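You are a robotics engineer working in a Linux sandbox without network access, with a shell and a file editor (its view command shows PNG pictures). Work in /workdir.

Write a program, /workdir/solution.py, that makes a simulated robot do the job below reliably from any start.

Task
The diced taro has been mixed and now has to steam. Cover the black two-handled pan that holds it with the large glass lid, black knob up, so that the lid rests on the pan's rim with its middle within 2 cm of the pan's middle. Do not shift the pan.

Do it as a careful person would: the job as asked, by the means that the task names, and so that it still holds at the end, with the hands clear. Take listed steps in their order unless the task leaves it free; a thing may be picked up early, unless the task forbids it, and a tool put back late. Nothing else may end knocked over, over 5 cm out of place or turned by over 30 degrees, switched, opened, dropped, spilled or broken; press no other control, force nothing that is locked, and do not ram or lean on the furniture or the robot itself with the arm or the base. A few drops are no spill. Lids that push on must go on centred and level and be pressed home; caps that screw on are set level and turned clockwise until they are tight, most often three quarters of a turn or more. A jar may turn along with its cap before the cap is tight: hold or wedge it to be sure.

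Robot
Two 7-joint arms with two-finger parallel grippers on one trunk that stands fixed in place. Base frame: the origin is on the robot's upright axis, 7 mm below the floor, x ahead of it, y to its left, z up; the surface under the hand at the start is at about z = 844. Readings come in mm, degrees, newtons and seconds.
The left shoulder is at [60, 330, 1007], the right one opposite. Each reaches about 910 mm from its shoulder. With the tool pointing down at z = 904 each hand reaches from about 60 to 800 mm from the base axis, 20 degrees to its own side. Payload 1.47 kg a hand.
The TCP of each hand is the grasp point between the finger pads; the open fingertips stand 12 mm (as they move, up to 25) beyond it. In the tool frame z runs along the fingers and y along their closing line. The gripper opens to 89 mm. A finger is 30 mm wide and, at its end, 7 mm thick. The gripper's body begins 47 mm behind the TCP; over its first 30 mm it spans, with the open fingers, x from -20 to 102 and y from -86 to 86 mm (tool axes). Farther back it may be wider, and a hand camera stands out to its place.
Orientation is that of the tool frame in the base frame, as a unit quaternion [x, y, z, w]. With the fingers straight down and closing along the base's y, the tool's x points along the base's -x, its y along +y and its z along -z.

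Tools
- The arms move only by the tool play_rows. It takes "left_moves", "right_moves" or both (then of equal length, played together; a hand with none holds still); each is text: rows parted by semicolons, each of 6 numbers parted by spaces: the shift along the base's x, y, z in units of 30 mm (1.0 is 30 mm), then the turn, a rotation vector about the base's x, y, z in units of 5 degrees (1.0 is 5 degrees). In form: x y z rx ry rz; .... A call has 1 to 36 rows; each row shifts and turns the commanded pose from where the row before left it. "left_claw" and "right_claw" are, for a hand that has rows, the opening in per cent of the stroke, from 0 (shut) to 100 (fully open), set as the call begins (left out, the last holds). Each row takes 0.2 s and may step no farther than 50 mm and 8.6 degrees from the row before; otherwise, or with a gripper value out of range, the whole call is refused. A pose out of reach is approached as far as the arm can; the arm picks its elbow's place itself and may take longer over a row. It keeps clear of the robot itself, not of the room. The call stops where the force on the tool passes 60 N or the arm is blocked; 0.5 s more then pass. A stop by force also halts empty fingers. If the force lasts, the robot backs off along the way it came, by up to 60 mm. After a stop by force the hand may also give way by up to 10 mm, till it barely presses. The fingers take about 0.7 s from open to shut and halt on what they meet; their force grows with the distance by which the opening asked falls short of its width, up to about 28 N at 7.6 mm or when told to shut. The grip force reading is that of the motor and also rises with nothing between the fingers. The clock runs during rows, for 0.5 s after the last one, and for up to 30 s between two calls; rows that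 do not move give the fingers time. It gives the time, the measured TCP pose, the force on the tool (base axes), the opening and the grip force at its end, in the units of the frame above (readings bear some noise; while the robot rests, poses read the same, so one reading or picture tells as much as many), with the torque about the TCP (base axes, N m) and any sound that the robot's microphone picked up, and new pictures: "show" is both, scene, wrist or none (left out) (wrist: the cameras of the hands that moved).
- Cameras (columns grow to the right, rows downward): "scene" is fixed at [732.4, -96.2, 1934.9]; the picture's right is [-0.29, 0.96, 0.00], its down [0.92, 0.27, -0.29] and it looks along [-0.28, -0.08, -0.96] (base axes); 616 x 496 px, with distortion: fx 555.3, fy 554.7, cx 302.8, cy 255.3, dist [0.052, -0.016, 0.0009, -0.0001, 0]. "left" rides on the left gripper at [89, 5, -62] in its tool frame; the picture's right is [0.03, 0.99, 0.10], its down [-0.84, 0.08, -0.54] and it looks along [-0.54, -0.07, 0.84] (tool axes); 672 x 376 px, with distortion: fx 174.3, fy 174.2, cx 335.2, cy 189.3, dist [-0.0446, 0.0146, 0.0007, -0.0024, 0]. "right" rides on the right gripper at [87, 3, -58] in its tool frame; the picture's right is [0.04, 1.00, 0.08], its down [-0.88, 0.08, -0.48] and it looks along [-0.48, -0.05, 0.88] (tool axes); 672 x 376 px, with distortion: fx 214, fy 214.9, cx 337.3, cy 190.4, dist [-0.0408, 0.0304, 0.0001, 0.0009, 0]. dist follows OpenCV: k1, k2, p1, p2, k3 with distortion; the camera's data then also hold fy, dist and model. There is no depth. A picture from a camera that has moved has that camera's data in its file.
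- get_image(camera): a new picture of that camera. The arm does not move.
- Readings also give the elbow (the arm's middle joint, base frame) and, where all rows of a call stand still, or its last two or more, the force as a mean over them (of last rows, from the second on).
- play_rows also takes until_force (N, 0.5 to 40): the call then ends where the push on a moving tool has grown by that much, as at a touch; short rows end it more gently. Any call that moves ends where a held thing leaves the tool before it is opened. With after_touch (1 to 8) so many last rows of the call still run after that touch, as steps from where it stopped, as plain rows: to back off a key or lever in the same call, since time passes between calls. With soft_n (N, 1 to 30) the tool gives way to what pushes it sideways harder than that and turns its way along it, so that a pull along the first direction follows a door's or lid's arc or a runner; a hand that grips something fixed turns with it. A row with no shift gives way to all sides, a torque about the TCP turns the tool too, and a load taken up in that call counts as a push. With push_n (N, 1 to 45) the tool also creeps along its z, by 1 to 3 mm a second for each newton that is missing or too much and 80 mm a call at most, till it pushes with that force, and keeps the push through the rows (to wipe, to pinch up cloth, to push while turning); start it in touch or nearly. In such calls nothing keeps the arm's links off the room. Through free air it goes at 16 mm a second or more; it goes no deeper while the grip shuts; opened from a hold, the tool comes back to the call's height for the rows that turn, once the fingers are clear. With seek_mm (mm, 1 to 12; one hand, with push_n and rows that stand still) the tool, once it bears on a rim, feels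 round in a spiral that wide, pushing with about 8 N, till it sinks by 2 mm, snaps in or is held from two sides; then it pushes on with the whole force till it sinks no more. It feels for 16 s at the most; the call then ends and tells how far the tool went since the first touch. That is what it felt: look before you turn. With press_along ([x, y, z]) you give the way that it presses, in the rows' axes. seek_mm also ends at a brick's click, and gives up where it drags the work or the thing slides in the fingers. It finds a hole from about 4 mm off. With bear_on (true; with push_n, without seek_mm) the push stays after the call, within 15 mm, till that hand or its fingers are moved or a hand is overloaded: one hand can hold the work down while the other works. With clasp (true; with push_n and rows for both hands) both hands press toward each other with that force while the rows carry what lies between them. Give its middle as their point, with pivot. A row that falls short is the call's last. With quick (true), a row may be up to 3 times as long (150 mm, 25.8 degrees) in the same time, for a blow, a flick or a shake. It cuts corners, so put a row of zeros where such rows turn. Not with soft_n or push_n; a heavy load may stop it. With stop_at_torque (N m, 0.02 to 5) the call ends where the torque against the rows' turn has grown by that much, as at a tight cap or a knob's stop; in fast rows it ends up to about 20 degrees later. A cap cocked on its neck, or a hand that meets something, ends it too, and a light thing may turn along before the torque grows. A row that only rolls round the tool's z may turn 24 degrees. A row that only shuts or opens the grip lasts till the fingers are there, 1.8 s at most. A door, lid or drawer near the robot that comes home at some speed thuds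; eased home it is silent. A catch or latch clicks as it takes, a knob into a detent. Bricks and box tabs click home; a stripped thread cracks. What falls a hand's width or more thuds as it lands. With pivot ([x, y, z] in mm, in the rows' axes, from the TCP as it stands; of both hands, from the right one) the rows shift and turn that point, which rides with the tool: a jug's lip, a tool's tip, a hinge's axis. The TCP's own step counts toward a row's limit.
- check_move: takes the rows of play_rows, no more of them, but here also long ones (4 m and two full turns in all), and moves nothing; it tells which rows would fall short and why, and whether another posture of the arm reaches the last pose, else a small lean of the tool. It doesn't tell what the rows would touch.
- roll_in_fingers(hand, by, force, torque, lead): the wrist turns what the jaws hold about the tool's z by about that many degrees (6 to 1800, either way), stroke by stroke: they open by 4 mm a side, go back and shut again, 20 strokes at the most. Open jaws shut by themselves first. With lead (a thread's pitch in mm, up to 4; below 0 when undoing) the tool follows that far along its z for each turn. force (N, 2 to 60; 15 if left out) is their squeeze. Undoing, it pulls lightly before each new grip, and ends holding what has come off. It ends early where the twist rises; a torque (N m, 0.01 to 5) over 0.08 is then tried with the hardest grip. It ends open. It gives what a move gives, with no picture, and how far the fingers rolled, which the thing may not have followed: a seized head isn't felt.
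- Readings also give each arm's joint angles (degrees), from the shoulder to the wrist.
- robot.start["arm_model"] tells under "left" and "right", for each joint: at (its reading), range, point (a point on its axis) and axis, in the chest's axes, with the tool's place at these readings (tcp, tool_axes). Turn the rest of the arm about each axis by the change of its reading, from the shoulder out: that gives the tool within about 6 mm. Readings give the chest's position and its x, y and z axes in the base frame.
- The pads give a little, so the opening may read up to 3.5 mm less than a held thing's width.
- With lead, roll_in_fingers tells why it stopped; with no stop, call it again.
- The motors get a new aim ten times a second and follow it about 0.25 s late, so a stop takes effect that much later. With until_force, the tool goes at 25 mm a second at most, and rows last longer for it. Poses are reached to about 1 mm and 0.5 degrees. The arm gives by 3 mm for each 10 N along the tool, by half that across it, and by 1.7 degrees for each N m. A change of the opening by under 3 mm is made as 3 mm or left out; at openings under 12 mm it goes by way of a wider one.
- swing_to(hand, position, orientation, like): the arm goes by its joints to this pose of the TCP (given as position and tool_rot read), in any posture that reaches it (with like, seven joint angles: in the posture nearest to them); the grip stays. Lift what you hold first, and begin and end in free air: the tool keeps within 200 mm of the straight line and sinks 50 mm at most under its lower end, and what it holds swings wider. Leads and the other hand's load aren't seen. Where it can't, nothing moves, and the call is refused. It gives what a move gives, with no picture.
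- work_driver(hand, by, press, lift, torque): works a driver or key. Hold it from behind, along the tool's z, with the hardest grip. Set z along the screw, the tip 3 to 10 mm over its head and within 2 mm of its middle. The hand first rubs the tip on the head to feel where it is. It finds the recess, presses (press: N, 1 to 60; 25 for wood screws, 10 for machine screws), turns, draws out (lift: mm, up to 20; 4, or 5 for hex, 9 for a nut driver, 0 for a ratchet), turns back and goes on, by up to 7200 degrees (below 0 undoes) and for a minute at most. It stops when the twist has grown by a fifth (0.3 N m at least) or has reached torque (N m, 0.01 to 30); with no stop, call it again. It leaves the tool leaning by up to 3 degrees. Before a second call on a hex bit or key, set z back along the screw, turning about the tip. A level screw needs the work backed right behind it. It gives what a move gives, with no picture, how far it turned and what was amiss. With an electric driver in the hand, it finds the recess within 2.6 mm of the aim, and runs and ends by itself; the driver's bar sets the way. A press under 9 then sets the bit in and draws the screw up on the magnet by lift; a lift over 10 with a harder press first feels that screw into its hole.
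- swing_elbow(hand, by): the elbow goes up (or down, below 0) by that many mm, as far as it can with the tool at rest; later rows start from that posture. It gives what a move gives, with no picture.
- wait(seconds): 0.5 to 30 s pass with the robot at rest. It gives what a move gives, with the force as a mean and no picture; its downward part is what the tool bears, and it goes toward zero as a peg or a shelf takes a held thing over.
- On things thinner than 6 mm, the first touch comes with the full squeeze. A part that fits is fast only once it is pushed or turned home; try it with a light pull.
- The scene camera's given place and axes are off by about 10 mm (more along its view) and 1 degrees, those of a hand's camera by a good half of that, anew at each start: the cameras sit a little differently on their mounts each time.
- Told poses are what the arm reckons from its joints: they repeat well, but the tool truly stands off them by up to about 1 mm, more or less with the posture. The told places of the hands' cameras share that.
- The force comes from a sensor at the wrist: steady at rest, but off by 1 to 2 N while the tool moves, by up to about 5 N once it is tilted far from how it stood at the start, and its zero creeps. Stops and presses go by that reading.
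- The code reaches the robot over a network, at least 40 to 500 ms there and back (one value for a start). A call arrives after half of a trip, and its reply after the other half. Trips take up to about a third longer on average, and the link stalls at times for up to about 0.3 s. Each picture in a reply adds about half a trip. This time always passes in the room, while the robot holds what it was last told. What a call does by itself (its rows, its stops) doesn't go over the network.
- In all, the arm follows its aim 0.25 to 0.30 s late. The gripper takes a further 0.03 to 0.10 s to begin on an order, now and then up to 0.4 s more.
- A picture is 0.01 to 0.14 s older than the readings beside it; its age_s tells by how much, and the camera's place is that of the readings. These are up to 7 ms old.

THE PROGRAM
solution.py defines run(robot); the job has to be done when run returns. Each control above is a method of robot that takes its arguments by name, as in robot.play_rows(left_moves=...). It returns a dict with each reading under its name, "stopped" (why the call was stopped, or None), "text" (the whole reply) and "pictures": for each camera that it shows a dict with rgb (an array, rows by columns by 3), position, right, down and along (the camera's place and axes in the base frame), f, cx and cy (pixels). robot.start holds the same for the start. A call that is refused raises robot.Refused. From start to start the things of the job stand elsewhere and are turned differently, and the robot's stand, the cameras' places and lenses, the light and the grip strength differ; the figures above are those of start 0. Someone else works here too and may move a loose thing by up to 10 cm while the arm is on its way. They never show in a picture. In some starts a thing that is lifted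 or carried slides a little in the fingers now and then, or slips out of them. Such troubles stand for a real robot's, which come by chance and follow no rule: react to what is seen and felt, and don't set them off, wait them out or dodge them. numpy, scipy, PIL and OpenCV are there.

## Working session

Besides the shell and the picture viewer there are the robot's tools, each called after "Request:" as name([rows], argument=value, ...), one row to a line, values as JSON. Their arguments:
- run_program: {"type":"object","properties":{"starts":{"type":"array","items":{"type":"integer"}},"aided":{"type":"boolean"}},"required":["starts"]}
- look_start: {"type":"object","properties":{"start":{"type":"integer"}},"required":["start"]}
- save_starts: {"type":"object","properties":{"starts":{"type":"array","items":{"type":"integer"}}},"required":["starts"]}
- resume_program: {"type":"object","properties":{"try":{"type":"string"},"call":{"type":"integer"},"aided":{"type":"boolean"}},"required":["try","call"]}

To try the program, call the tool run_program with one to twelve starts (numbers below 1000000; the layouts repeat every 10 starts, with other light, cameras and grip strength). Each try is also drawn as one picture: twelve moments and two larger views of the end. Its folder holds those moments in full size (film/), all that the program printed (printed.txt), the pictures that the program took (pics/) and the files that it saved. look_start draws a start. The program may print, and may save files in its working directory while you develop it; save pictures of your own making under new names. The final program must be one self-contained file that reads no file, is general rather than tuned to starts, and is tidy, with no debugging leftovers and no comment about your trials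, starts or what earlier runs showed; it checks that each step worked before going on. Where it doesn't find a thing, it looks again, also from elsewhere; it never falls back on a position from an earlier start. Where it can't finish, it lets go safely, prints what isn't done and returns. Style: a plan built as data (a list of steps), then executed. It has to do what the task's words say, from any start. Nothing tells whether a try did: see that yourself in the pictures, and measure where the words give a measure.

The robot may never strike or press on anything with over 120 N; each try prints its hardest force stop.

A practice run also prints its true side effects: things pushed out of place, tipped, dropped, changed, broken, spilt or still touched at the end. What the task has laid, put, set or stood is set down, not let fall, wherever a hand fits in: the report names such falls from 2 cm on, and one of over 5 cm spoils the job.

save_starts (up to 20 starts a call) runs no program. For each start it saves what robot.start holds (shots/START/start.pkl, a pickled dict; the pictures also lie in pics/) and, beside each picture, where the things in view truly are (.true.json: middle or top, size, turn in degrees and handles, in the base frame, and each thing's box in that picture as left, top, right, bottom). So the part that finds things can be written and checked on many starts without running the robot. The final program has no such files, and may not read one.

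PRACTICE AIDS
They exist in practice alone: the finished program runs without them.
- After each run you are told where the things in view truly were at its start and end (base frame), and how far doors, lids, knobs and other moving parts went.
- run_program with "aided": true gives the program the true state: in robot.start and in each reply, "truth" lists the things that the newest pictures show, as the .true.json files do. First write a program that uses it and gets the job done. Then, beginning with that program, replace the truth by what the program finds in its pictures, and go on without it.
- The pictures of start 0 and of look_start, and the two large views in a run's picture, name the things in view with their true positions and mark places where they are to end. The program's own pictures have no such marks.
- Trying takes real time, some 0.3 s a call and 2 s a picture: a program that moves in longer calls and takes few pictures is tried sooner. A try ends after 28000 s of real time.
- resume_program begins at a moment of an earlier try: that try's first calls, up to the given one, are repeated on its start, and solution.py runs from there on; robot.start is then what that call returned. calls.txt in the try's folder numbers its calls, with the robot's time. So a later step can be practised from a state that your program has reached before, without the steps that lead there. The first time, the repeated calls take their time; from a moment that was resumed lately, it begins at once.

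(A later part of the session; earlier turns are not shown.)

View /workdir/pics/z.png

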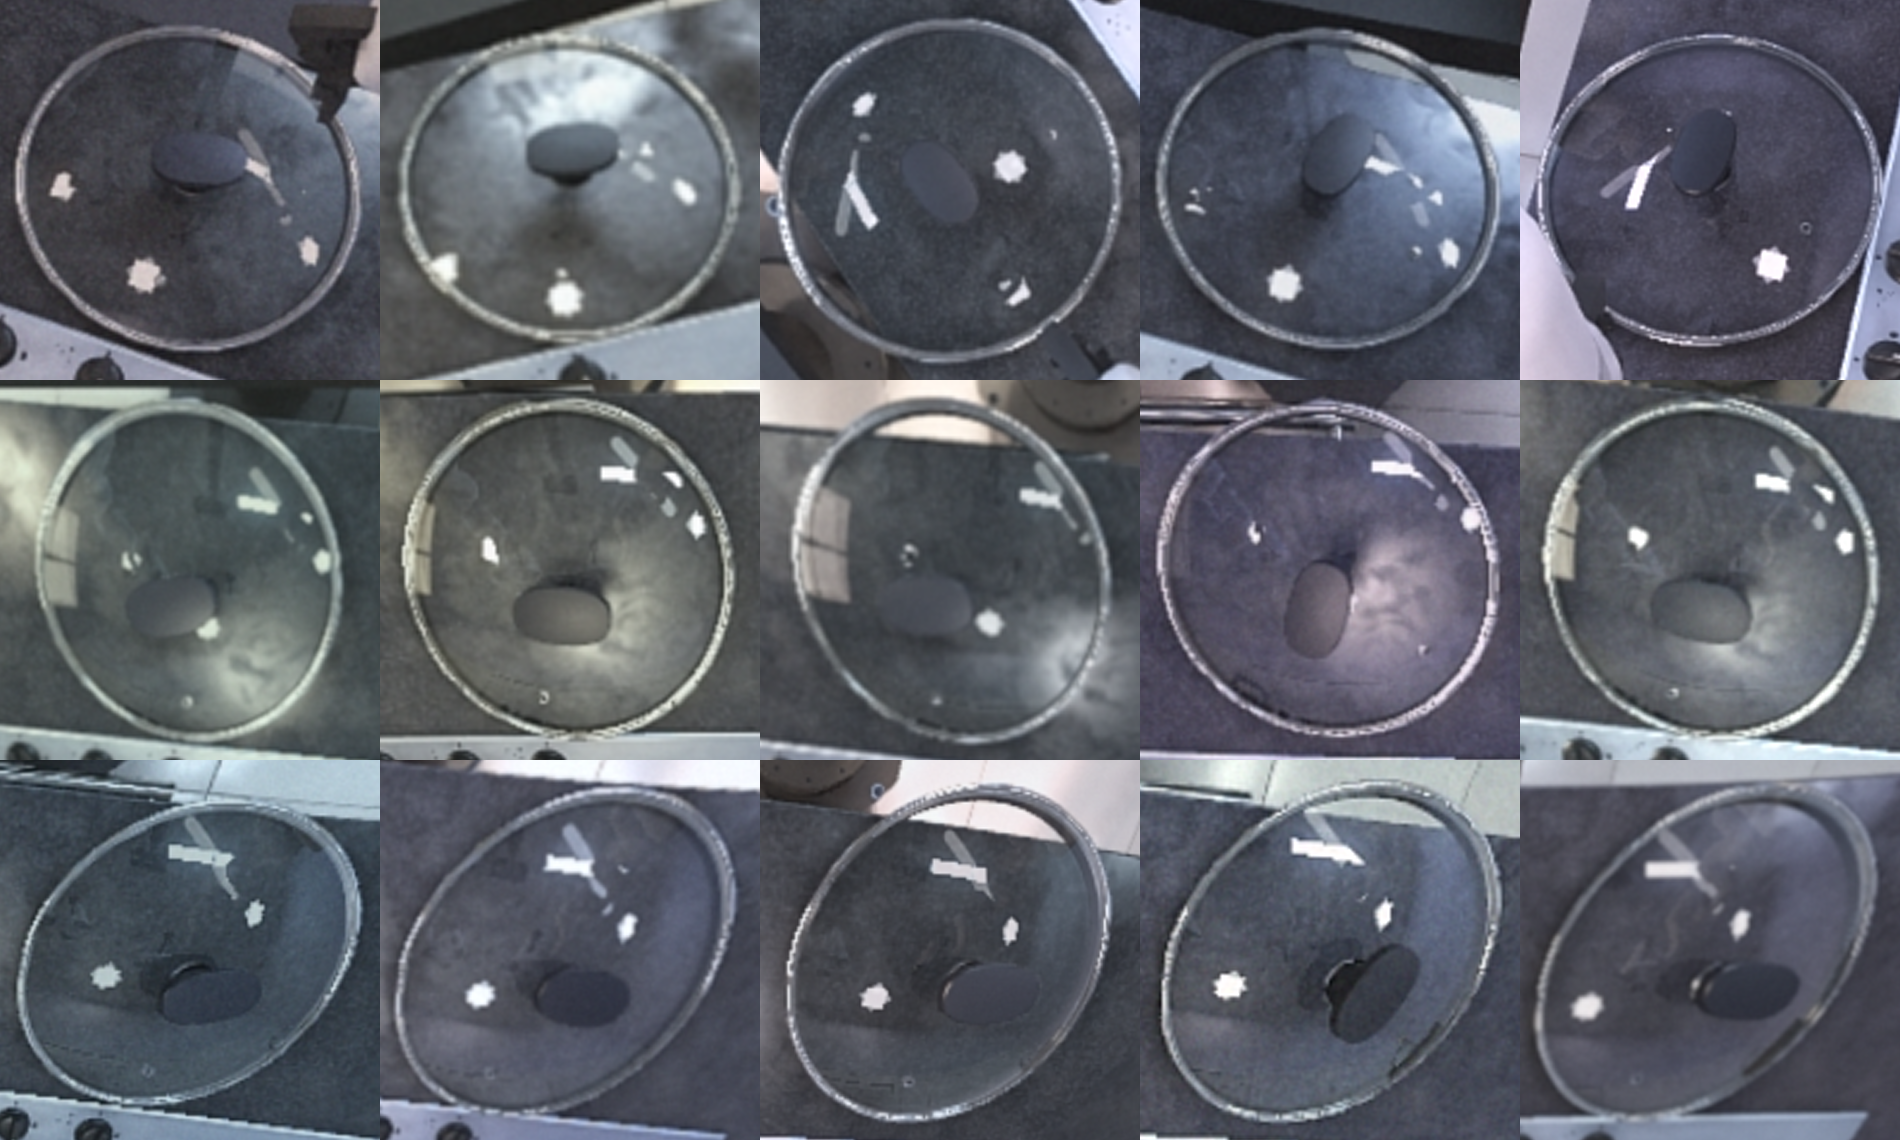

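View /workdir/pics/w.png

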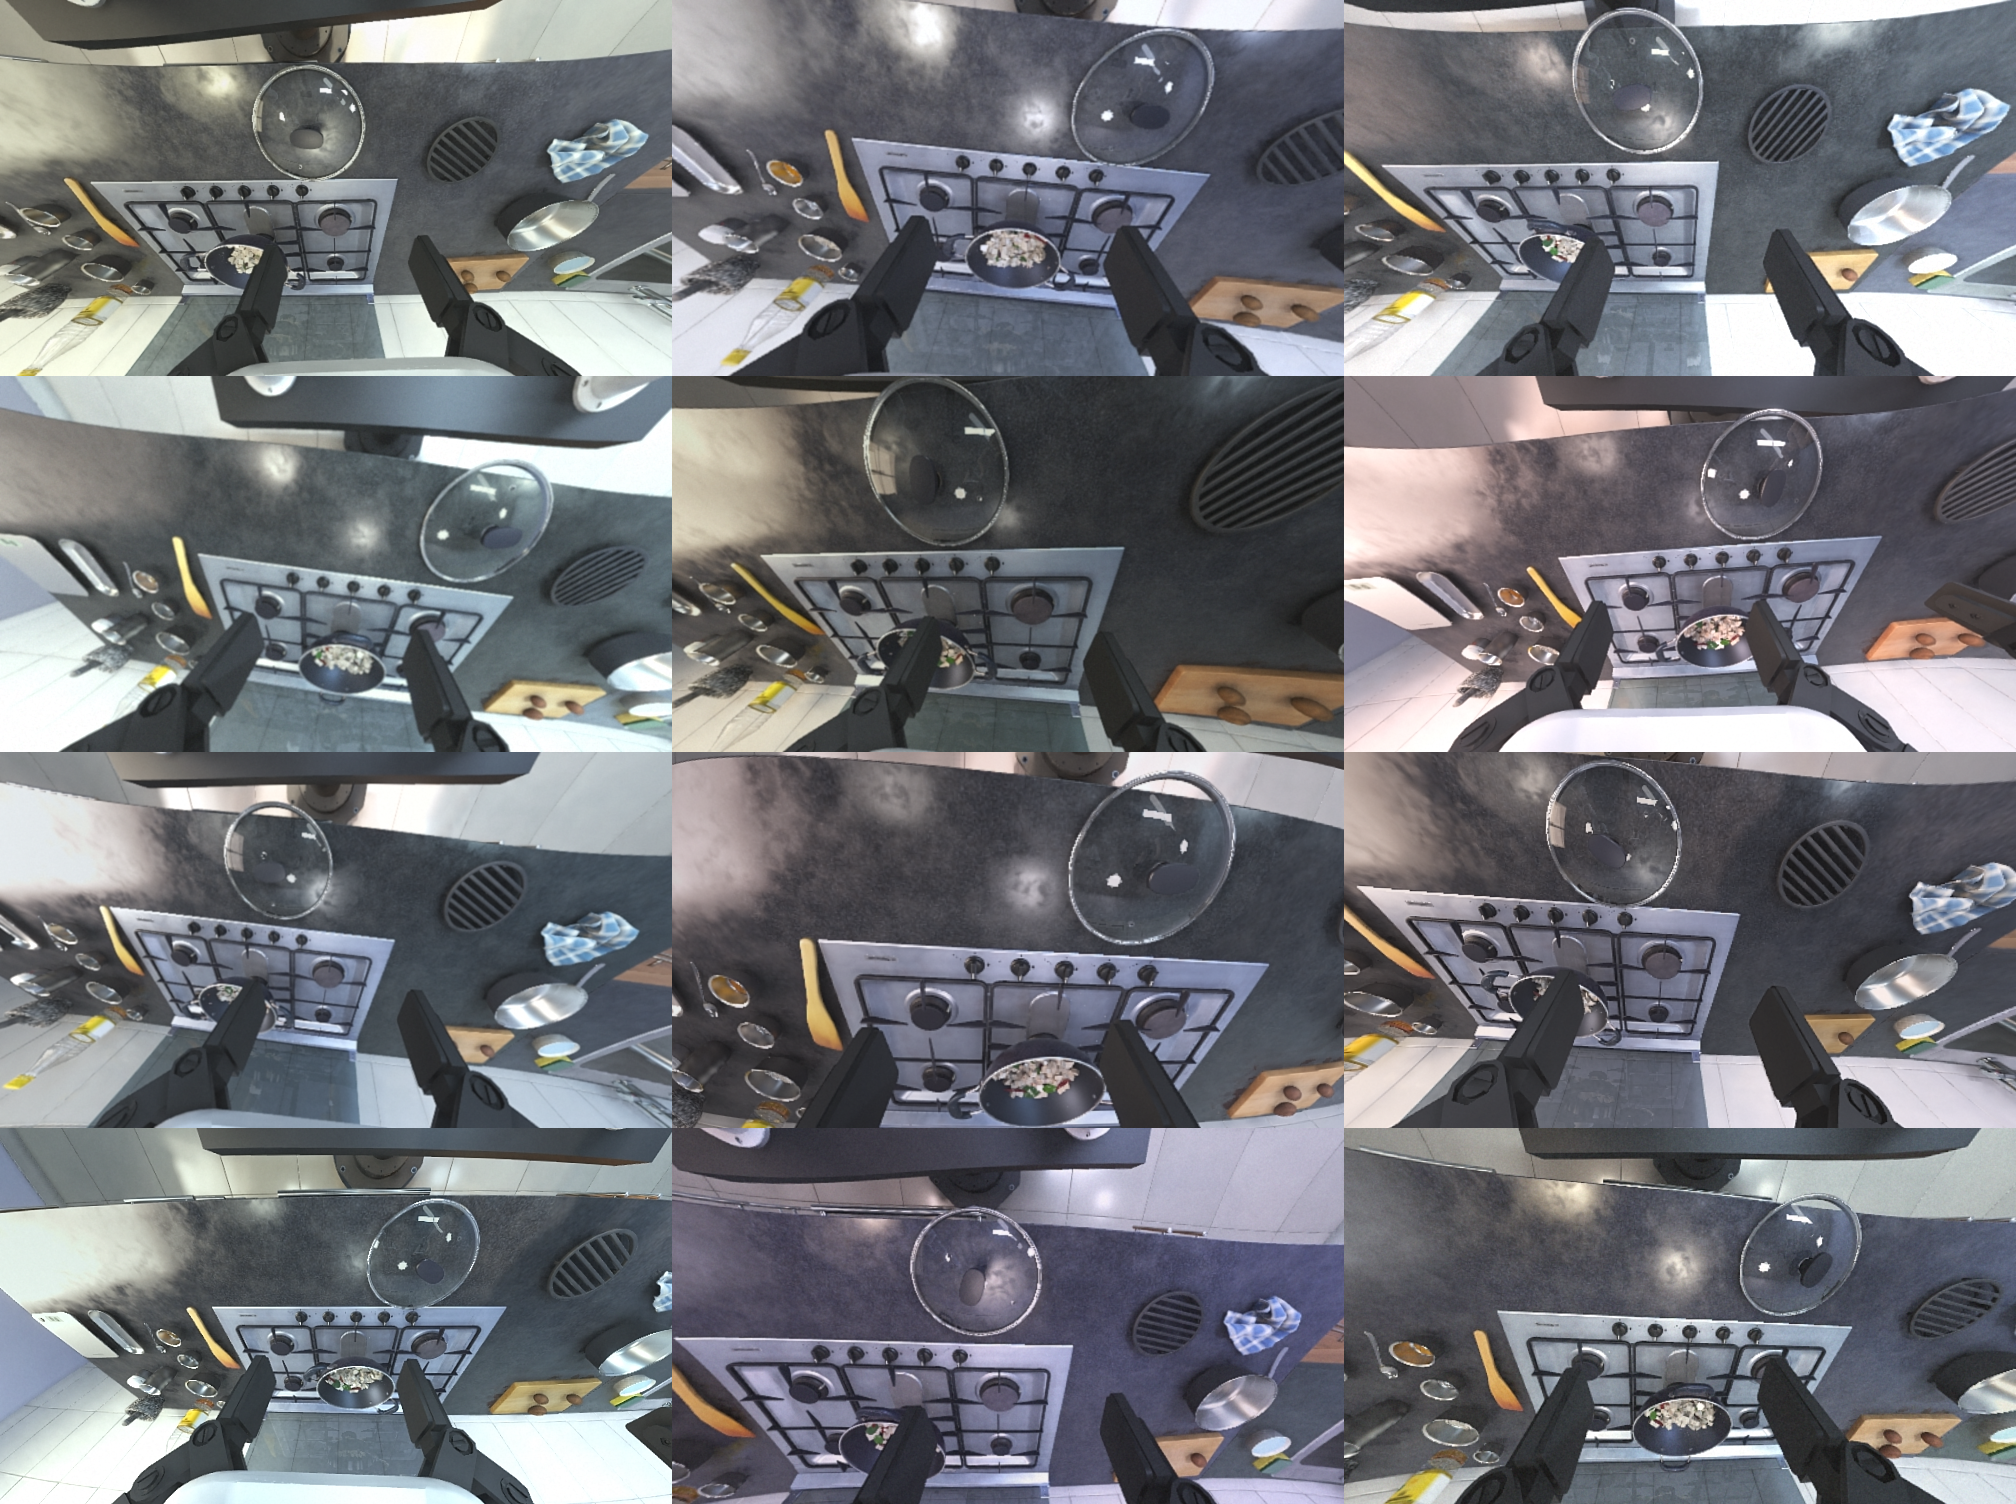

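```bash
cd /workdir; cat > solution.py <<'E'
import numpy as np, pickle
from scipy.spatial.transform import Rotation as Rot
def ori(psi,lean):
    p,t=np.radians([psi,lean]);h=np.array([np.cos(p),np.sin(p),0]);e=np.array([0,0,1.])
    z=np.sin(t)*h-np.cos(t)*e;x=np.cos(t)*h+np.sin(t)*e
    return Rot.from_matrix(np.c_[x,np.cross(z,x),z])
def run(robot):
    S={'r':robot.start,'right':(180,0),'left':(-180,0)};log=[];T={}
    def note(r,tag):
        S['r']=r
        tr=r.get('truth') or []
        for t in (tr['things'] if isinstance(tr,dict) else tr): T[t['name']]=t
        log.append((tag,r))
        print(tag,r['time'],r['stopped'],[r.get('right_'+k) for k in['position','force','torque','opening','grasp_force','joint angles']],{k:T['glass pan lid'][k] for k in['centre','yaw','tilt']})
        return r
    def move(hand,p,psi,lean,tag,step=35,**k):
        p0=np.array(S['r'][hand+'_position']);R=Rot.from_quat(S['r'][hand+'_tool_rot']);a=np.array(S[hand],float);b=np.array([psi,lean],float)
        n=int(max(np.linalg.norm(p-p0)/step,np.linalg.norm(b-a)/7))+1;rows=[]
        for i in range(1,n+1):
            Q=ori(*(a+(b-a)*i/n));rows.append(np.r_[(p-p0)/n/30,(Q*R.inv()).as_rotvec(degrees=True)/5]);R=Q
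        S[hand]=b
        return note(robot.play_rows(**{hand+'_moves':';'.join(' '.join('%.4f'%v for v in r) for r in rows)},**k),tag)
    note(robot.start,'start')
    L=T['glass pan lid'];K=np.array(L['handles'][0]);P=np.array(T['rim of the kadai']['top']);z0=L['foot_top_z'][0]
    az=np.degrees(np.arctan2(K[1]+330,K[0]-60));psi=az+(L['yaw']-az+90)%180-90
    move('left',np.array([330,420,z0+300]),-180,0,'park',show='both')
    move('right',K+[30,-30,200],150,0,'v1',show='wrist')
    move('right',np.array([P[0]-170,P[1],P[2]+200]),20,35,'p1',show='both')
    move('right',np.array([P[0]-70,P[1],P[2]+150]),20,30,'p2',show='wrist')
    move('right',K+[0,-30,190],60,25,'v2',show='wrist')
    L=T['glass pan lid'];K=np.array(L['handles'][0]);psi=az+(L['yaw']-az+90)%180-90
    h=np.array([np.cos(np.radians(psi)),np.sin(np.radians(psi)),0])
    move('right',K-40*h+[0,0,110],psi,25,'v3',show='wrist')
    move('right',K+[0,0,50],psi,25,'v4',show='wrist')
    L=T['glass pan lid'];K=np.array(L['handles'][0]);psi=az+(L['yaw']-az+90)%180-90
    move('right',K-2*h+[0,0,40],psi,25,'v5',right_claw=75)
    r=move('right',K-2*h+[0,0,-15],psi,25,'touch',step=3,until_force=4,show='wrist');print(r['text'])
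    p=np.array(r['right_position'])
    move('right',p+[0,0,7],psi,25,'back')
    note(robot.play_rows(right_moves='0 0 0 0 0 0',right_claw=0,show='both'),'grip')
    g=np.array(S['r']['right_position'])
    move('right',g+[0,0,15],psi,25,'lift',step=5,show='wrist')
    note(robot.wait(seconds=.5),'weigh')
    dz=P[2]-z0
    move('right',g+[0,0,dz+45],psi,25,'lift2',step=20,show='wrist')
    az=np.degrees(np.arctan2(P[1]+330,P[0]-60))
    move('right',np.array([P[0]-2,P[1],g[2]+dz+45]),az,25,'over',step=25,show='both')
    move('left',np.array([P[0]-120,P[1]+330,P[2]+60]),-65,70,'side',show='wrist')
    move('right',np.array([P[0]-2,P[1],g[2]+dz+15]),az,25,'over2',step=15,show='both')
    note(robot.get_image(camera='left'),'side2') if 0 else log.append(('side2',robot.get_image(camera='left')))
    r=move('right',np.array([P[0]-2,P[1],g[2]+dz-20]),az,25,'down',step=3,until_force=5,show='both');print(r['text'])
    note(robot.wait(seconds=.5),'weigh')
    note(robot.play_rows(right_moves='0 0 0 0 0 0',right_claw=80,show='both'),'open')
    move('right',np.array(S['r']['right_position'])+[-40,0,90],az,25,'up',show='both')
    r=robot.get_image(camera='left');log.append(('side3',r));print(r.keys(),r['text'])
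    move('right',np.array([450,-330,z0+330]),az,25,'away',show='both')
    pickle.dump(log,open('log.pkl','wb'))
E
```

```text
(no output)
```

Request:
run_program(starts=[0,6], aided=true)

```text
start 0: the program ran to its end; ended at 52 s after 24 calls; force stops 0; side effects: pan lid was dropped, not set down; picture: runs/002_start0/film.png
truly, at the start (base frame, mm): glass pan lid middle [336.0, -26.0, 877.0], turned -78.0 degrees; rim of the kadai top [729.0, -227.0, 947.0], turned -172.0 degrees; front left burner knob middle [501.0, -49.0, 860.0], turned to 0.0 degrees (shut 0.0, open 180.0); back left burner knob middle [497.0, -131.0, 860.0], turned to 0.0 degrees (shut 0.0, open 180.0); back right burner knob middle [489.0, -293.0, 860.0], turned to 0.0 degrees (shut 0.0, open 180.0); large burner cap middle [640.0, 36.0, 856.0], turned -93.0 degrees; middle burner knob middle [493.0, -212.0, 860.0], turned to 0.0 degrees (shut 0.0, open 180.0); front right burner knob middle [484.0, -375.0, 860.0], turned to 0.0 degrees (shut 0.0, open 180.0)
truly, at the end (base frame, mm): glass pan lid middle [331.0, -27.0, 877.0], turned -78.0 degrees; rim of the kadai top [729.0, -227.0, 947.0], turned -172.0 degrees; large burner cap middle [640.0, 36.0, 856.0], turned -93.0 degrees; left pan support middle [756.0, 34.0, 862.0], turned -93.0 degrees; front left burner knob middle [501.0, -49.0, 860.0], turned to 0.0 degrees (shut 0.0, open 180.0); back left burner knob middle [497.0, -131.0, 860.0], turned to 0.0 degrees (shut 0.0, open 180.0); small burner cap middle [873.0, 28.0, 856.0], turned -93.0 degrees; back right burner knob middle [489.0, -293.0, 860.0], turned to 0.0 degrees (shut 0.0, open 180.0); front right burner knob middle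 [484.0, -375.0, 860.0], turned to 0.0 degrees (shut 0.0, open 180.0); middle burner knob middle [493.0, -212.0, 860.0], turned to 0.0 degrees (shut 0.0, open 180.0); black kadai pan middle [729.0, -227.0, 921.0], turned -172.0 degrees; middle pan support middle [742.0, -225.0, 862.0], turned -93.0 degrees; medium burner cap middle [613.0, -475.0, 856.0], turned -93.0 degrees; trivet middle [357.0, 415.0, 853.0], turned -72.0 degrees; right pan support middle [729.0, -484.0, 862.0], turned -93.0 degrees
truly, parts that move: front left burner knob turns from 0 (shut) to 180 (open) degrees: 0 at the start, 0 to 0 on the way, 0 at the end; back left burner knob turns from 0 (shut) to 180 (open) degrees: 0 at the start, 0 to 0 on the way, 0 at the end; back right burner knob turns from 0 (shut) to 180 (open) degrees: 0 at the start, 0 to 0 on the way, 0 at the end; middle burner knob turns from 0 (shut) to 180 (open) degrees: 0 at the start, 0 to 0 on the way, 0 at the end; front right burner knob turns from 0 (shut) to 180 (open) degrees: 0 at the start, 0 to 0 on the way, 0 at the end; glass hob cover turns from 0 (shut) to 93 (open) degrees: 87.1 at the start, 87.1 to 87.1 on the way, 87.1 at the end
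 -25.4, -24.4, 132.3, 13.0, 59.0, -65.4]] {'centre': [331.0, -27.0, 877.0], 'yaw': -78.0, 'tilt': 0}
over 35.9 None [[726.3, -227.2, 1054.2], [-0.3, -0.3, 0.6], [0.07, -0.04, 0.0], 0.0, 21.6, [40.0, 24.8, -39.8, 84.7, 21.6, 51.8, -12.1]] {'centre': [331.0, -27.0, 877.0], 'yaw': -78.0, 'tilt': 0}
side 40.9 None [[726.4, -227.3, 1054.2], [-0.3, -0.1, 0.0], [0.05, -0.06, -0.01], 0.0, 22.1, [39.9, 24.8, -39.8, 84.8, 21.6, 51.7, -12.2]] {'centre': [331.0, -27.0, 877.0], 'yaw': -78.0, 'tilt': 0}
over2 42.2 None [[726.9, -226.8, 1024.2], [-0.4, 0.2, 0.3], [0.01, -0.05, -0.03], 0.0, 21.8, [40.2, 25.5, -38.9, 88.7, 22.0, 47.0, -12.9]] {'centre': [331.0, -27.0, 877.0], 'yaw': -78.0, 'tilt': 0}
down 45.6 None [[727.1, -227.5, 989.0], [-0.2, -0.1, 0.0], [0.04, -0.06, 0.0], 0.0, 21.6, [39.6, 26.8, -37.3, 92.6, 23.6, 42.0, -14.2]] {'centre': [331.0, -27.0, 877.0], 'yaw': -78.0, 'tilt': 0}
time: 45.6
left_position: [609.8, 103.9, 1007.6]
left_tool_rot: [0.689, -0.441, 0.484, 0.311]
left_force: [0.4, 0.6, -0.7]
left_torque: [-0.13, 0.01, -0.11]
left_opening: 88.8
left_grasp_force: 0.1
left_joint angles: [48.7, 10.7, -43.8, 121.7, 98.1, 59.3, -124.3]
left_elbow: [148.2, 285.2, 1288.0]
right_position: [727.1, -227.5, 989.0]
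right_tool_rot: [0.973, 0.074, 0.216, -0.014]
right_force: [-0.2, -0.1, 0.0]
right_torque: [0.04, -0.06, 0.0]
right_opening: 0.0
right_grasp_force: 21.6
right_joint angles: [39.6, 26.8, -37.3, 92.6, 23.6, 42.0, -14.2]
right_elbow: [211.0, -247.1, 1249.9]
right joints allow a turn about the tool's z of: [210.0, -180.0]
chest position: [0.1, 0.1, 1006.7]
chest axes: [[1.0, 0.0, 0.0], [0.0, 1.0, 0.0], [0.0, 0.0, 1.0]]
weigh 46.8 None [[727.0, -227.1, 989.7], [-0.1, -0.1, 0.1], [0.04, -0.03, -0.01], 0.0, 21.8, [39.6, 26.7, -37.3, 92.6, 23.6, 42.1, -14.2]] {'centre': [331.0, -27.0, 877.0], 'yaw': -78.0, 'tilt': 0}
open 48.3 None [[726.9, -227.1, 989.6], [-0.3, -0.1, 0.2], [0.05, -0.05, -0.01], 71.2, 0.0, [39.6, 26.7, -37.3, 92.6, 23.6, 42.1, -14.2]] {'centre': [331.0, -27.0, 877.0], 'yaw': -78.0, 'tilt': 0}
up 49.7 None [[687.8, -227.2, 1079.3], [-0.3, -0.2, -0.7], [0.07, -0.11, 0.0], 71.2, 0.1, [44.7, 15.3, -40.8, 92.1, 13.9, 51.8, -7.9]] {'centre': [331.0, -27.0, 877.0], 'yaw': -78.0, 'tilt': 0}
dict_keys(['stopped', 'text', 'taken', 'truth', 'pictures']) taken
away 52.3 None [[449.2, -329.5, 1172.6], [-0.5, 0.2, -0.5], [0.04, -0.1, -0.03], 71.2, 0.1, [42.7, -41.8, -28.0, 122.1, -22.7, 71.2, 10.6]] {'centre': [331.0, -27.0, 877.0], 'yaw': -78.0, 'tilt': 0}

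start 6: the program ran to its end; ended at 67 s after 24 calls; force stops 0; side effects: none; picture: runs/002_start6/film.png
truly, at the start (base frame, mm): glass pan lid middle [372.0, 92.0, 883.0], turned -22.0 degrees; rim of the kadai top [773.0, -160.0, 954.0], turned -91.0 degrees; back right burner knob middle [528.0, -219.0, 866.0], turned to 0.0 degrees (shut 0.0, open 180.0); middle burner knob middle [536.0, -137.0, 866.0], turned to 0.0 degrees (shut 0.0, open 180.0); front right burner knob middle [520.0, -301.0, 866.0], turned to 0.0 degrees (shut 0.0, open 180.0); back left burner knob middle [544.0, -55.0, 866.0], turned to 0.0 degrees (shut 0.0, open 180.0); front left burner knob middle [552.0, 28.0, 866.0], turned to 0.0 degrees (shut 0.0, open 180.0)
truly, at the end (base frame, mm): glass pan lid middle [773.0, -160.0, 987.0], turned 14.0 degrees; rim of the kadai top [773.0, -160.0, 954.0], turned -91.0 degrees; large burner cap middle [696.0, 108.0, 862.0], turned -96.0 degrees; front left burner knob middle [552.0, 28.0, 866.0], turned to 0.0 degrees (shut 0.0, open 180.0); left pan support middle [813.0, 101.0, 868.0], turned -96.0 degrees; back left burner knob middle [544.0, -55.0, 866.0], turned to 0.0 degrees (shut 0.0, open 180.0); front right burner knob middle [520.0, -301.0, 866.0], turned to 0.0 degrees (shut 0.0, open 180.0); small burner cap middle [931.0, 89.0, 862.0], turned -96.0 degrees; back right burner knob middle [528.0, -219.0, 866.0], turned to 0.0 degrees (shut 0.0, open 180.0); middle burner knob middle [536.0, -137.0, 866.0], turned to 0.0 degrees (shut 0.0, open 180.0); black kadai pan middle [773.0, -160.0, 928.0], turned -91.0 degrees; medium burner cap middle [646.0, -407.0, 862.0], turned -96.0 degrees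; middle pan support middle [788.0, -161.0, 868.0], turned -96.0 degrees; trivet middle [502.0, 518.0, 859.0], turned -106.0 degrees
truly, parts that move: back right burner knob turns from 0 (shut) to 180 (open) degrees: 0 at the start, 0 to 0 on the way, 0 at the end; middle burner knob turns from 0 (shut) to 180 (open) degrees: 0 at the start, 0 to 0 on the way, 0 at the end; front right burner knob turns from 0 (shut) to 180 (open) degrees: 0 at the start, 0 to 0 on the way, 0 at the end; back left burner knob turns from 0 (shut) to 180 (open) degrees: 0 at the start, 0 to 0 on the way, 0 at the end; front left burner knob turns from 0 (shut) to 180 (open) degrees: 0 at the start, 0 to 0 on the way, 0 at the end; glass hob cover turns from 0 (shut) to 93 (open) degrees: 86.9 at the start, 86.9 to 86.9 on the way, 86.9 at the end
49.5 None [[771.3, -159.5, 1060.8], [0.3, 0.1, -4.6], [-0.04, 0.12, 0.0], 40.0, 20.4, [19.2, 34.6, -9.3, 62.9, 6.5, 57.9, -2.6]] {'centre': [773.0, -159.0, 1032.0], 'yaw': 14.0, 'tilt': 0}
over2 51.4 None [[770.7, -160.2, 1031.6], [0.5, 0.0, -4.7], [-0.01, 0.14, 0.0], 40.0, 20.6, [19.5, 34.0, -9.1, 68.8, 6.6, 52.6, -2.9]] {'centre': [772.0, -160.0, 1003.0], 'yaw': 14.0, 'tilt': 0}
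down 55.3 stopped in row 9 (right hand): the force on the tool changed by as much as was asked; the commanded pose now lies on the row's line, as far along as the tool got [[771.0, -160.3, 1015.5], [-0.1, -0.5, -2.0], [0.27, -0.06, 0.02], 40.0, 20.8, [19.2, 34.1, -8.6, 71.1, 6.8, 50.1, -3.7]] {'centre': [773.0, -160.0, 987.0], 'yaw': 14.0, 'tilt': 0}
time: 55.3
left_position: [652.4, 169.8, 1013.9]
left_tool_rot: [0.693, -0.439, 0.482, 0.308]
left_force: [-1.4, 0.1, 0.5]
left_torque: [0.12, -0.01, 0.14]
left_opening: 88.8
left_grasp_force: 0.2
left_joint angles: [115.7, -38.1, -102.3, 115.7, 54.3, 29.7, -109.9]
left_elbow: [188.0, 479.0, 1231.1]
right_position: [771.0, -160.3, 1015.5]
right_tool_rot: [0.969, 0.115, 0.216, -0.027]
right_force: [-0.1, -0.5, -2.0]
right_torque: [0.27, -0.06, 0.02]
right_opening: 40.0
right_grasp_force: 20.8
right_joint angles: [19.2, 34.1, -8.6, 71.1, 6.8, 50.1, -3.7]
right_elbow: [258.0, -268.9, 1220.0]
right joints allow a turn about the tool's z of: [190.0, -190.0]
chest position: [0.1, 0.0, 1007.0]
chest axes: [[1.0, 0.0, 0.0], [0.0, 1.0, 0.0], [0.0, 0.0, 1.0]]
stopped in row 9 (right hand): the force on the tool changed by as much as was asked; the commanded pose now lies on the row's line, as far along as the tool got
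weigh 57.2 None [[771.1, -160.2, 1015.5], [-0.3, -0.5, -2.7], [0.35, 0.07, 0.03], 40.0, 21.1, [19.2, 34.2, -8.6, 71.0, 6.8, 50.2, -3.7]] {'centre': [773.0, -160.0, 987.0], 'yaw': 14.0, 'tilt': 0}
open 58.7 None [[771.2, -160.0, 1015.8], [0.2, -0.1, 0.7], [0.0, 0.07, 0.01], 71.5, 0.0, [19.5, 34.2, -8.9, 71.0, 6.3, 50.2, -3.4]] {'centre': [773.0, -160.0, 987.0], 'yaw': 14.0, 'tilt': 0}
up 61.6 None [[731.9, -159.8, 1104.4], [-0.2, 0.3, 0.7], [-0.04, 0.02, -0.02], 71.5, 0.1, [20.8, 25.5, -9.2, 69.7, 4.7, 60.3, -1.3]] {'centre': [773.0, -160.0, 987.0], 'yaw': 14.0, 'tilt': 0}
dict_keys(['stopped', 'text', 'taken', 'truth', 'pictures']) taken
away 65.9 None [[449.4, -329.8, 1181.2], [0.1, -0.1, 1.2], [0.01, 0.08, 0.0], 71.5, 0.0, [15.4, -35.2, -12.6, 121.2, -3.5, 68.3, -9.7]] {'centre': [773.0, -160.0, 987.0], 'yaw': 14.0, 'tilt': 0}
```

```bash
cd /workdir; for s in 0 6; do grep -E "^(v[1-5]|p[12]|touch|back|grip|lift|weigh|stopped)" runs/002_start$s/printed.txt | cut -c1-330; done; ls runs/002_start0 runs/002_start6/pics/*.png | xargs -n1 basename | tr '\n' ' '
```

```text
v1 5.3 None [[365.6, -55.4, 1101.2], [-0.3, 0.1, 0.5], [-0.03, -0.05, 0.01], 88.8, 0.1, [64.4, -13.6, -19.4, 108.2, -4.5, 84.7, -104.1]] {'centre': [336.0, -26.0, 877.0], 'yaw': -78.0, 'tilt': 0}
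p1 10.1 None [[559.7, -227.7, 1147.0], [-0.5, 0.1, 0.2], [0.04, -0.06, -0.05], 88.8, 0.0, [32.3, -19.9, -19.5, 120.5, -2.5, 43.4, -6.7]] {'centre': [336.0, -26.0, 877.0], 'yaw': -78.0, 'tilt': 0}
p2 11.8 None [[658.9, -227.0, 1097.6], [0.0, 0.2, -0.2], [0.03, -0.03, -0.04], 88.8, 0.1, [32.4, 3.9, -25.1, 102.7, 11.2, 45.0, -18.4]] {'centre': [336.0, -26.0, 877.0], 'yaw': -78.0, 'tilt': 0}
v2 14.8 None [[335.1, -56.5, 1092.9], [-0.3, 0.4, 0.3], [-0.03, -0.02, -0.07], 88.8, 0.1, [48.0, -37.0, -5.3, 137.5, 4.4, 55.2, -18.6]] {'centre': [336.0, -26.0, 877.0], 'yaw': -78.0, 'tilt': 0}
v3 16.9 None [[344.0, -65.5, 1010.7], [-0.3, -0.2, 0.1], [0.04, -0.03, -0.05], 88.8, 0.0, [64.7, -28.6, -29.2, 138.8, 10.6, 56.3, -69.8]] {'centre': [336.0, -26.0, 877.0], 'yaw': -78.0, 'tilt': 0}
v4 18.2 None [[336.5, -25.6, 952.0], [0.0, 0.0, 0.1], [0.01, 0.03, -0.03], 88.8, 0.1, [69.3, -20.3, -29.3, 142.9, 17.1, 44.2, -72.5]] {'centre': [336.0, -26.0, 877.0], 'yaw': -78.0, 'tilt': 0}
v5 19.7 None [[335.7, -27.6, 941.8], [-0.5, 0.1, -0.3], [0.02, -0.04, -0.07], 66.8, 0.1, [69.8, -19.9, -30.2, 144.2, 18.4, 42.7, -74.8]] {'centre': [336.0, -26.0, 877.0], 'yaw': -78.0, 'tilt': 0}
touch 23.9 stopped in row 18 (right hand): the force on the tool changed by as much as was asked; the commanded pose now lies on the row's line, as far along as the tool got [[336.6, -27.2, 898.9], [0.3, -0.1, 0.7], [0.02, -0.03, -0.05], 67.2, 0.2, [72.3, -14.7, -32.6, 147.2, 24.9, 35.7, -81.2]] {'centre': [336.0, -26.0, 877.0],
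stopped in row 18 (right hand): the force on the tool changed by as much as was asked; the commanded pose now lies on the row's line, as far along as the tool got
back 24.8 None [[336.4, -27.8, 905.7], [-0.2, 1.2, -0.1], [-0.15, 0.0, -0.05], 66.8, 0.0, [71.6, -15.6, -31.9, 146.8, 23.2, 37.0, -79.9]] {'centre': [336.0, -26.0, 877.0], 'yaw': -78.0, 'tilt': 0}
grip 26.4 None [[336.8, -27.7, 906.0], [-0.5, 0.0, 0.0], [0.04, 0.11, -0.02], 39.6, 27.7, [71.5, -15.6, -31.9, 146.6, 23.1, 37.1, -79.9]] {'centre': [336.0, -26.0, 877.0], 'yaw': -78.0, 'tilt': 0}
lift 28.6 None [[336.9, -28.0, 923.0], [-0.3, 0.2, 0.0], [0.01, -0.06, -0.01], 40.0, 28.1, [70.1, -18.0, -30.6, 146.1, 21.1, 39.0, -77.3]] {'centre': [336.0, -26.0, 877.0], 'yaw': -79.0, 'tilt': 0}
weigh 29.7 None [[336.8, -27.9, 923.0], [-0.4, 0.2, -0.9], [0.14, -0.45, -0.1], 40.0, 28.0, [70.1, -17.9, -30.6, 146.0, 21.0, 39.0, -77.3]] {'centre': [336.0, -26.0, 877.0], 'yaw': -78.0, 'tilt': 0}
lift2 31.6 stopped in row 7 (right hand): the held thing left the tool; the commanded pose is now the measured one [[335.9, -27.3, 1043.8], [-0.6, 0.2, -0.2], [0.01, -0.05, -0.07], 0.0, 21.7, [65.3, -25.4, -24.4, 132.3, 13.0, 59.0, -65.4]] {'centre': [331.0, -27.0, 877.0], 'yaw': -78.0, 'tilt': 0}
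weigh 46.8 None [[727.0, -227.1, 989.7], [-0.1, -0.1, 0.1], [0.04, -0.03, -0.01], 0.0, 21.8, [39.6, 26.7, -37.3, 92.6, 23.6, 42.1, -14.2]] {'centre': [331.0, -27.0, 877.0], 'yaw': -78.0, 'tilt': 0}
v1 5.5 None [[402.5, 62.2, 1107.8], [0.5, -0.2, 0.8], [0.02, 0.06, -0.01], 88.8, 0.1, [69.6, 10.5, -23.9, 81.8, 4.1, 88.8, -104.1]] {'centre': [372.0, 92.0, 883.0], 'yaw': -22.0, 'tilt': 0}
p1 10.7 None [[602.4, -159.5, 1153.6], [0.2, 0.1, 0.8], [-0.04, 0.09, -0.01], 88.8, 0.0, [52.2, -9.0, -32.6, 108.8, -6.1, 44.0, 1.8]] {'centre': [372.0, 92.0, 883.0], 'yaw': -22.0, 'tilt': 0}
p2 13.0 None [[702.8, -159.7, 1104.5], [0.0, 0.1, 0.5], [-0.03, 0.04, -0.02], 88.8, 0.0, [43.6, 17.6, -35.4, 86.8, 18.5, 49.9, -16.4]] {'centre': [372.0, 92.0, 883.0], 'yaw': -22.0, 'tilt': 0}
v2 16.7 None [[370.9, 61.6, 1098.2], [0.5, -0.3, 0.3], [0.04, 0.08, 0.03], 88.8, 0.0, [67.5, -15.5, -15.5, 120.0, -0.9, 49.8, -7.8]] {'centre': [372.0, 92.0, 883.0], 'yaw': -22.0, 'tilt': 0}
v3 20.3 None [[334.6, 107.8, 1018.4], [0.0, 0.0, 0.2], [0.0, 0.02, 0.0], 88.8, 0.1, [61.7, 6.7, 7.1, 103.4, -27.1, 72.5, 99.6]] {'centre': [372.0, 92.0, 883.0], 'yaw': -22.0, 'tilt': 0}
v4 22.2 None [[372.6, 91.4, 957.7], [0.2, 0.3, 0.4], [-0.03, 0.05, -0.03], 88.8, 0.0, [58.2, 9.1, 4.8, 110.4, -29.1, 61.4, 99.3]] {'centre': [372.0, 92.0, 883.0], 'yaw': -22.0, 'tilt': 0}
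v5 24.2 None [[370.0, 92.2, 948.2], [0.4, 0.2, 0.6], [-0.03, 0.09, -0.03], 66.8, 0.1, [58.5, 9.8, 5.0, 111.0, -29.8, 60.8, 100.4]] {'centre': [372.0, 92.0, 883.0], 'yaw': -22.0, 'tilt': 0}
touch 28.8 stopped in row 18 (right hand): the force on the tool changed by as much as was asked; the commanded pose now lies on the row's line, as far along as the tool got [[370.5, 92.9, 905.0], [0.1, 0.5, 1.4], [-0.07, 0.03, -0.02], 67.2, 0.1, [62.1, 12.9, 0.6, 114.2, -31.6, 54.8, 103.6]] {'centre': [372.0, 92.0, 883.0], 'yaw
stopped in row 18 (right hand): the force on the tool changed by as much as was asked; the commanded pose now lies on the row's line, as far along as the tool got
back 30.2 None [[370.5, 92.7, 911.4], [0.1, -0.1, 0.6], [0.02, 0.07, 0.0], 66.8, 0.0, [62.0, 12.2, 0.7, 114.0, -31.0, 55.3, 103.5]] {'centre': [372.0, 92.0, 883.0], 'yaw': -22.0, 'tilt': 0}
grip 32.4 None [[370.4, 92.9, 911.8], [-0.2, -0.2, 0.8], [-0.05, 0.01, -0.11], 40.0, 20.8, [62.0, 12.3, 0.7, 113.9, -30.9, 55.5, 103.5]] {'centre': [372.0, 92.0, 883.0], 'yaw': -22.0, 'tilt': 0}
lift 34.7 None [[370.3, 92.3, 926.6], [0.2, 0.2, -5.3], [-0.03, 0.05, -0.02], 40.0, 20.8, [61.9, 11.4, 1.1, 112.5, -29.9, 58.0, 101.3]] {'centre': [372.0, 92.0, 898.0], 'yaw': -21.0, 'tilt': 1}
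weigh 36.4 None [[370.4, 92.3, 926.6], [0.3, 0.4, -5.3], [-0.04, 0.07, -0.03], 40.0, 20.6, [61.9, 11.4, 1.0, 112.5, -29.9, 58.0, 101.3]] {'centre': [372.0, 92.0, 898.0], 'yaw': -21.0, 'tilt': 1}
lift2 38.9 None [[370.4, 93.0, 1061.2], [0.2, 0.0, -5.0], [0.0, 0.06, -0.01], 40.0, 20.6, [61.5, 5.6, 2.8, 98.4, -26.0, 75.4, 92.4]] {'centre': [372.0, 92.0, 1032.0], 'yaw': -21.0, 'tilt': 0}
stopped in row 9 (right hand): the force on the tool changed by as much as was asked; the commanded pose now lies on the row's line, as far along as the tool got
weigh 57.2 None [[771.1, -160.2, 1015.5], [-0.3, -0.5, -2.7], [0.35, 0.07, 0.03], 40.0, 21.1, [19.2, 34.2, -8.6, 71.0, 6.8, 50.2, -3.7]] {'centre': [773.0, -160.0, 987.0], 'yaw': 14.0, 'tilt': 0}
000_left.png 000_right.png 000_scene.png 001_left.png 001_scene.png 002_right.png 003_right.png 003_scene.png 004_right.png 005_right.png 007_right.png 008_right.png 011_right.png 014_right.png 014_scene.png 015_right.png 017_right.png 019_right.png 019_scene.png 020_left.png 022_right.png 022_scene.png 023_left.png 024_right.png 024_scene.png 026_right.png 026_scene.png 027_right.png 027_scene.png 028_left.png 029_right.png 029_scene.png 002_start0: calls.txt film film.png log.pkl pics printed.txt solution.py 
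```

View /workdir/runs/002_start6/film.png

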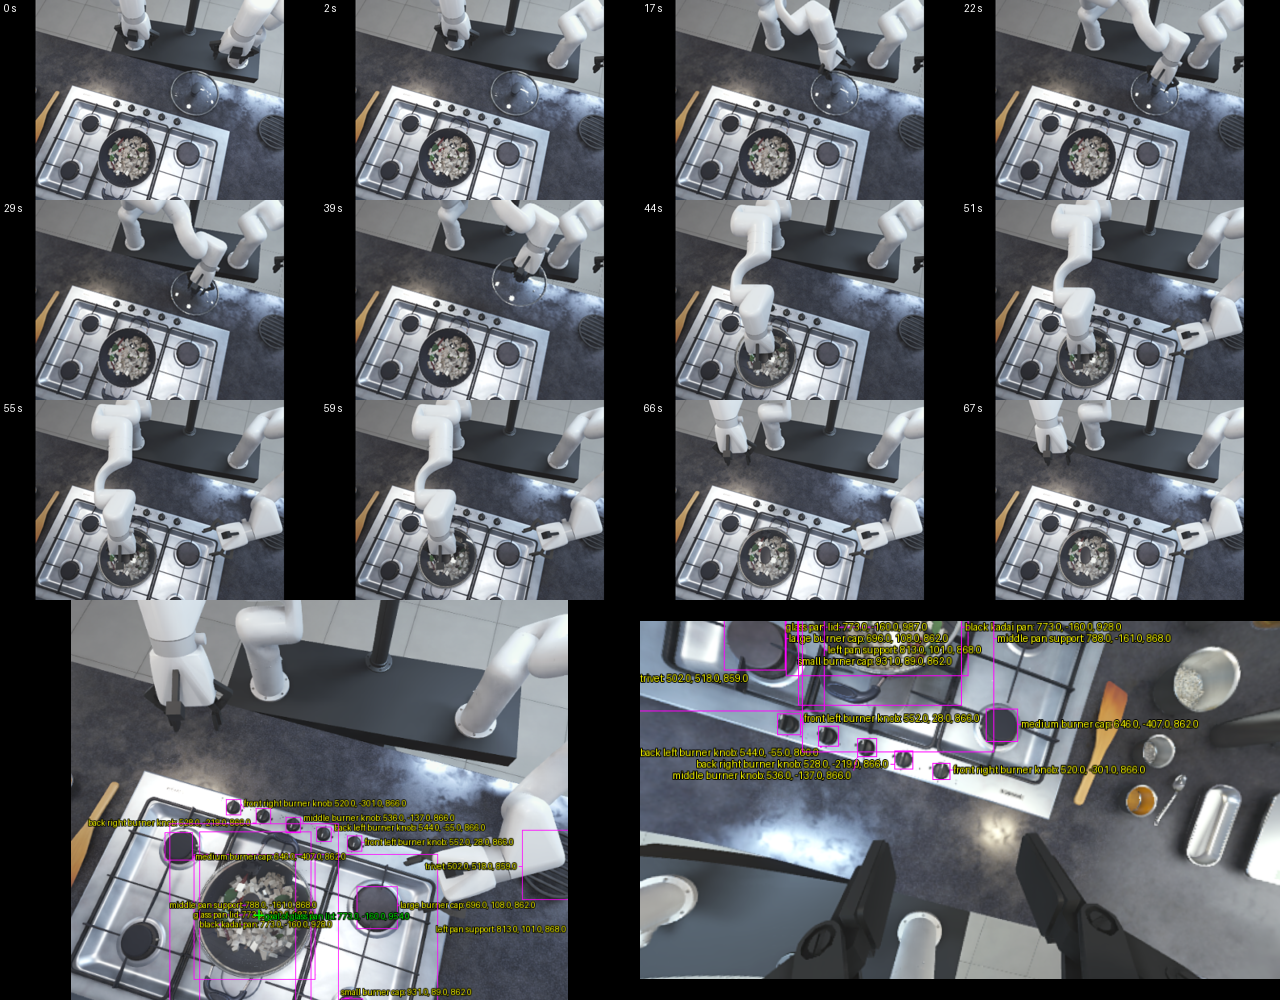

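```bash
cd /workdir; cat > mos.py <<'E'
import sys,cv2,numpy as np
out,n=sys.argv[1],int(sys.argv[2]);ims=[cv2.imread(f) for f in sys.argv[3:]]
H=max(i.shape[0] for i in ims);W=max(i.shape[1] for i in ims)
ims=[cv2.copyMakeBorder(i,0,H-i.shape[0],0,W-i.shape[1],0) for i in ims]
while len(ims)%n: ims.append(ims[0]*0)
cv2.imwrite(out,np.vstack([np.hstack(ims[i:i+n]) for i in range(0,len(ims),n)]))
E
ls runs/002_start0/pics/*right.png | xargs -n1 basename | tr '\n' ' '; cut -c1-150 runs/002_start0/calls.txt | head -16; A=runs/002_start0/pics; B=runs/002_start6/pics; python3 mos.py pics/a.png 3 $A/007_right.png $A/008_right.png $A/014_right.png $A/015_right.png $A/017_right.png $B/003_right.png $B/004_right.png $B/019_right.png $B/024_right.png
python3 -c "
import cv2,numpy as np
a=[cv2.resize(cv2.imread('$B/%s_left.png'%k)[0:190,230:470],None,fx=3,fy=3,interpolation=cv2.INTER_CUBIC) for k in ['020','028']]
cv2.imwrite('pics/b.png',np.hstack(a))"
```

```text
000_right.png 002_right.png 003_right.png 004_right.png 005_right.png 006_right.png 008_right.png 010_right.png 013_right.png 014_right.png 016_right.png 018_right.png 020_right.png 022_right.png 024_right.png 025_right.png 027_right.png 1 2.8 s play_rows
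2 5.3 s play_rows
3 10.1 s play_rows
4 11.8 s play_rows
5 14.8 s play_rows
6 16.9 s play_rows
7 18.2 s play_rows
8 19.7 s play_rows
9 23.9 s play_rows
10 24.8 s play_rows
11 26.4 s play_rows
12 28.6 s play_rows
13 29.7 s wait
14 31.6 s play_rows
15 35.9 s play_rows
16 40.9 s play_rows[ WARN:0@0.006] global loadsave.cpp:275 findDecoder imread_('runs/002_start0/pics/007_right.png'): can't open/read file: check file path/integrity
[ WARN:0@0.021] global loadsave.cpp:275 findDecoder imread_('runs/002_start0/pics/015_right.png'): can't open/read file: check file path/integrity
[ WARN:0@0.021] global loadsave.cpp:275 findDecoder imread_('runs/002_start0/pics/017_right.png'): can't open/read file: check file path/integrity
Traceback (most recent call last):
  File "/workdir/mos.py", line 3, in <module>
    H=max(i.shape[0] for i in ims);W=max(i.shape[1] for i in ims)
  File "/workdir/mos.py", line 3, in <genexpr>
    H=max(i.shape[0] for i in ims);W=max(i.shape[1] for i in ims)
          ^^^^^^^
AttributeError: 'NoneType' object has no attribute 'shape'
```

View /workdir/pics/a.png

```text
The path /workdir/pics/a.png does not exist. Please provide a valid path.
```

View /workdir/pics/b.png

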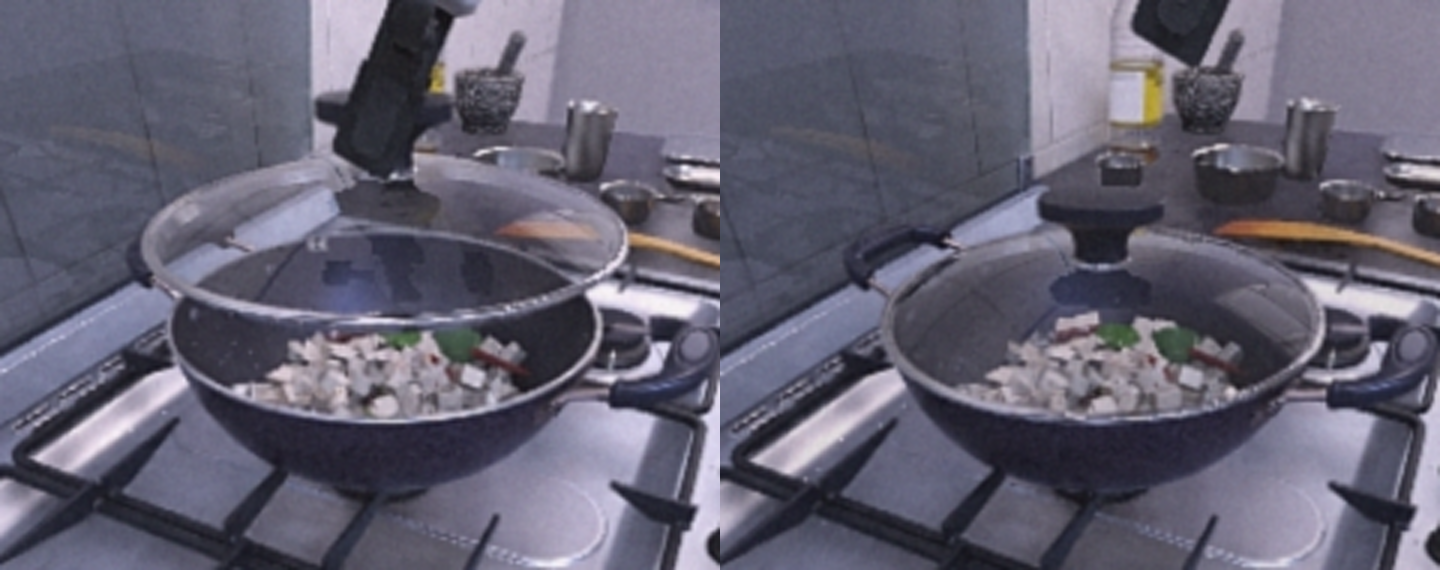

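```bash
cd /workdir; A=runs/002_start0/pics; B=runs/002_start6/pics; python3 mos.py pics/a.png 3 $A/006_right.png $A/008_right.png $A/013_right.png $A/014_right.png $A/016_right.png $B/003_right.png $B/004_right.png $B/019_right.png $B/024_right.png
```

```text
(no output)
```

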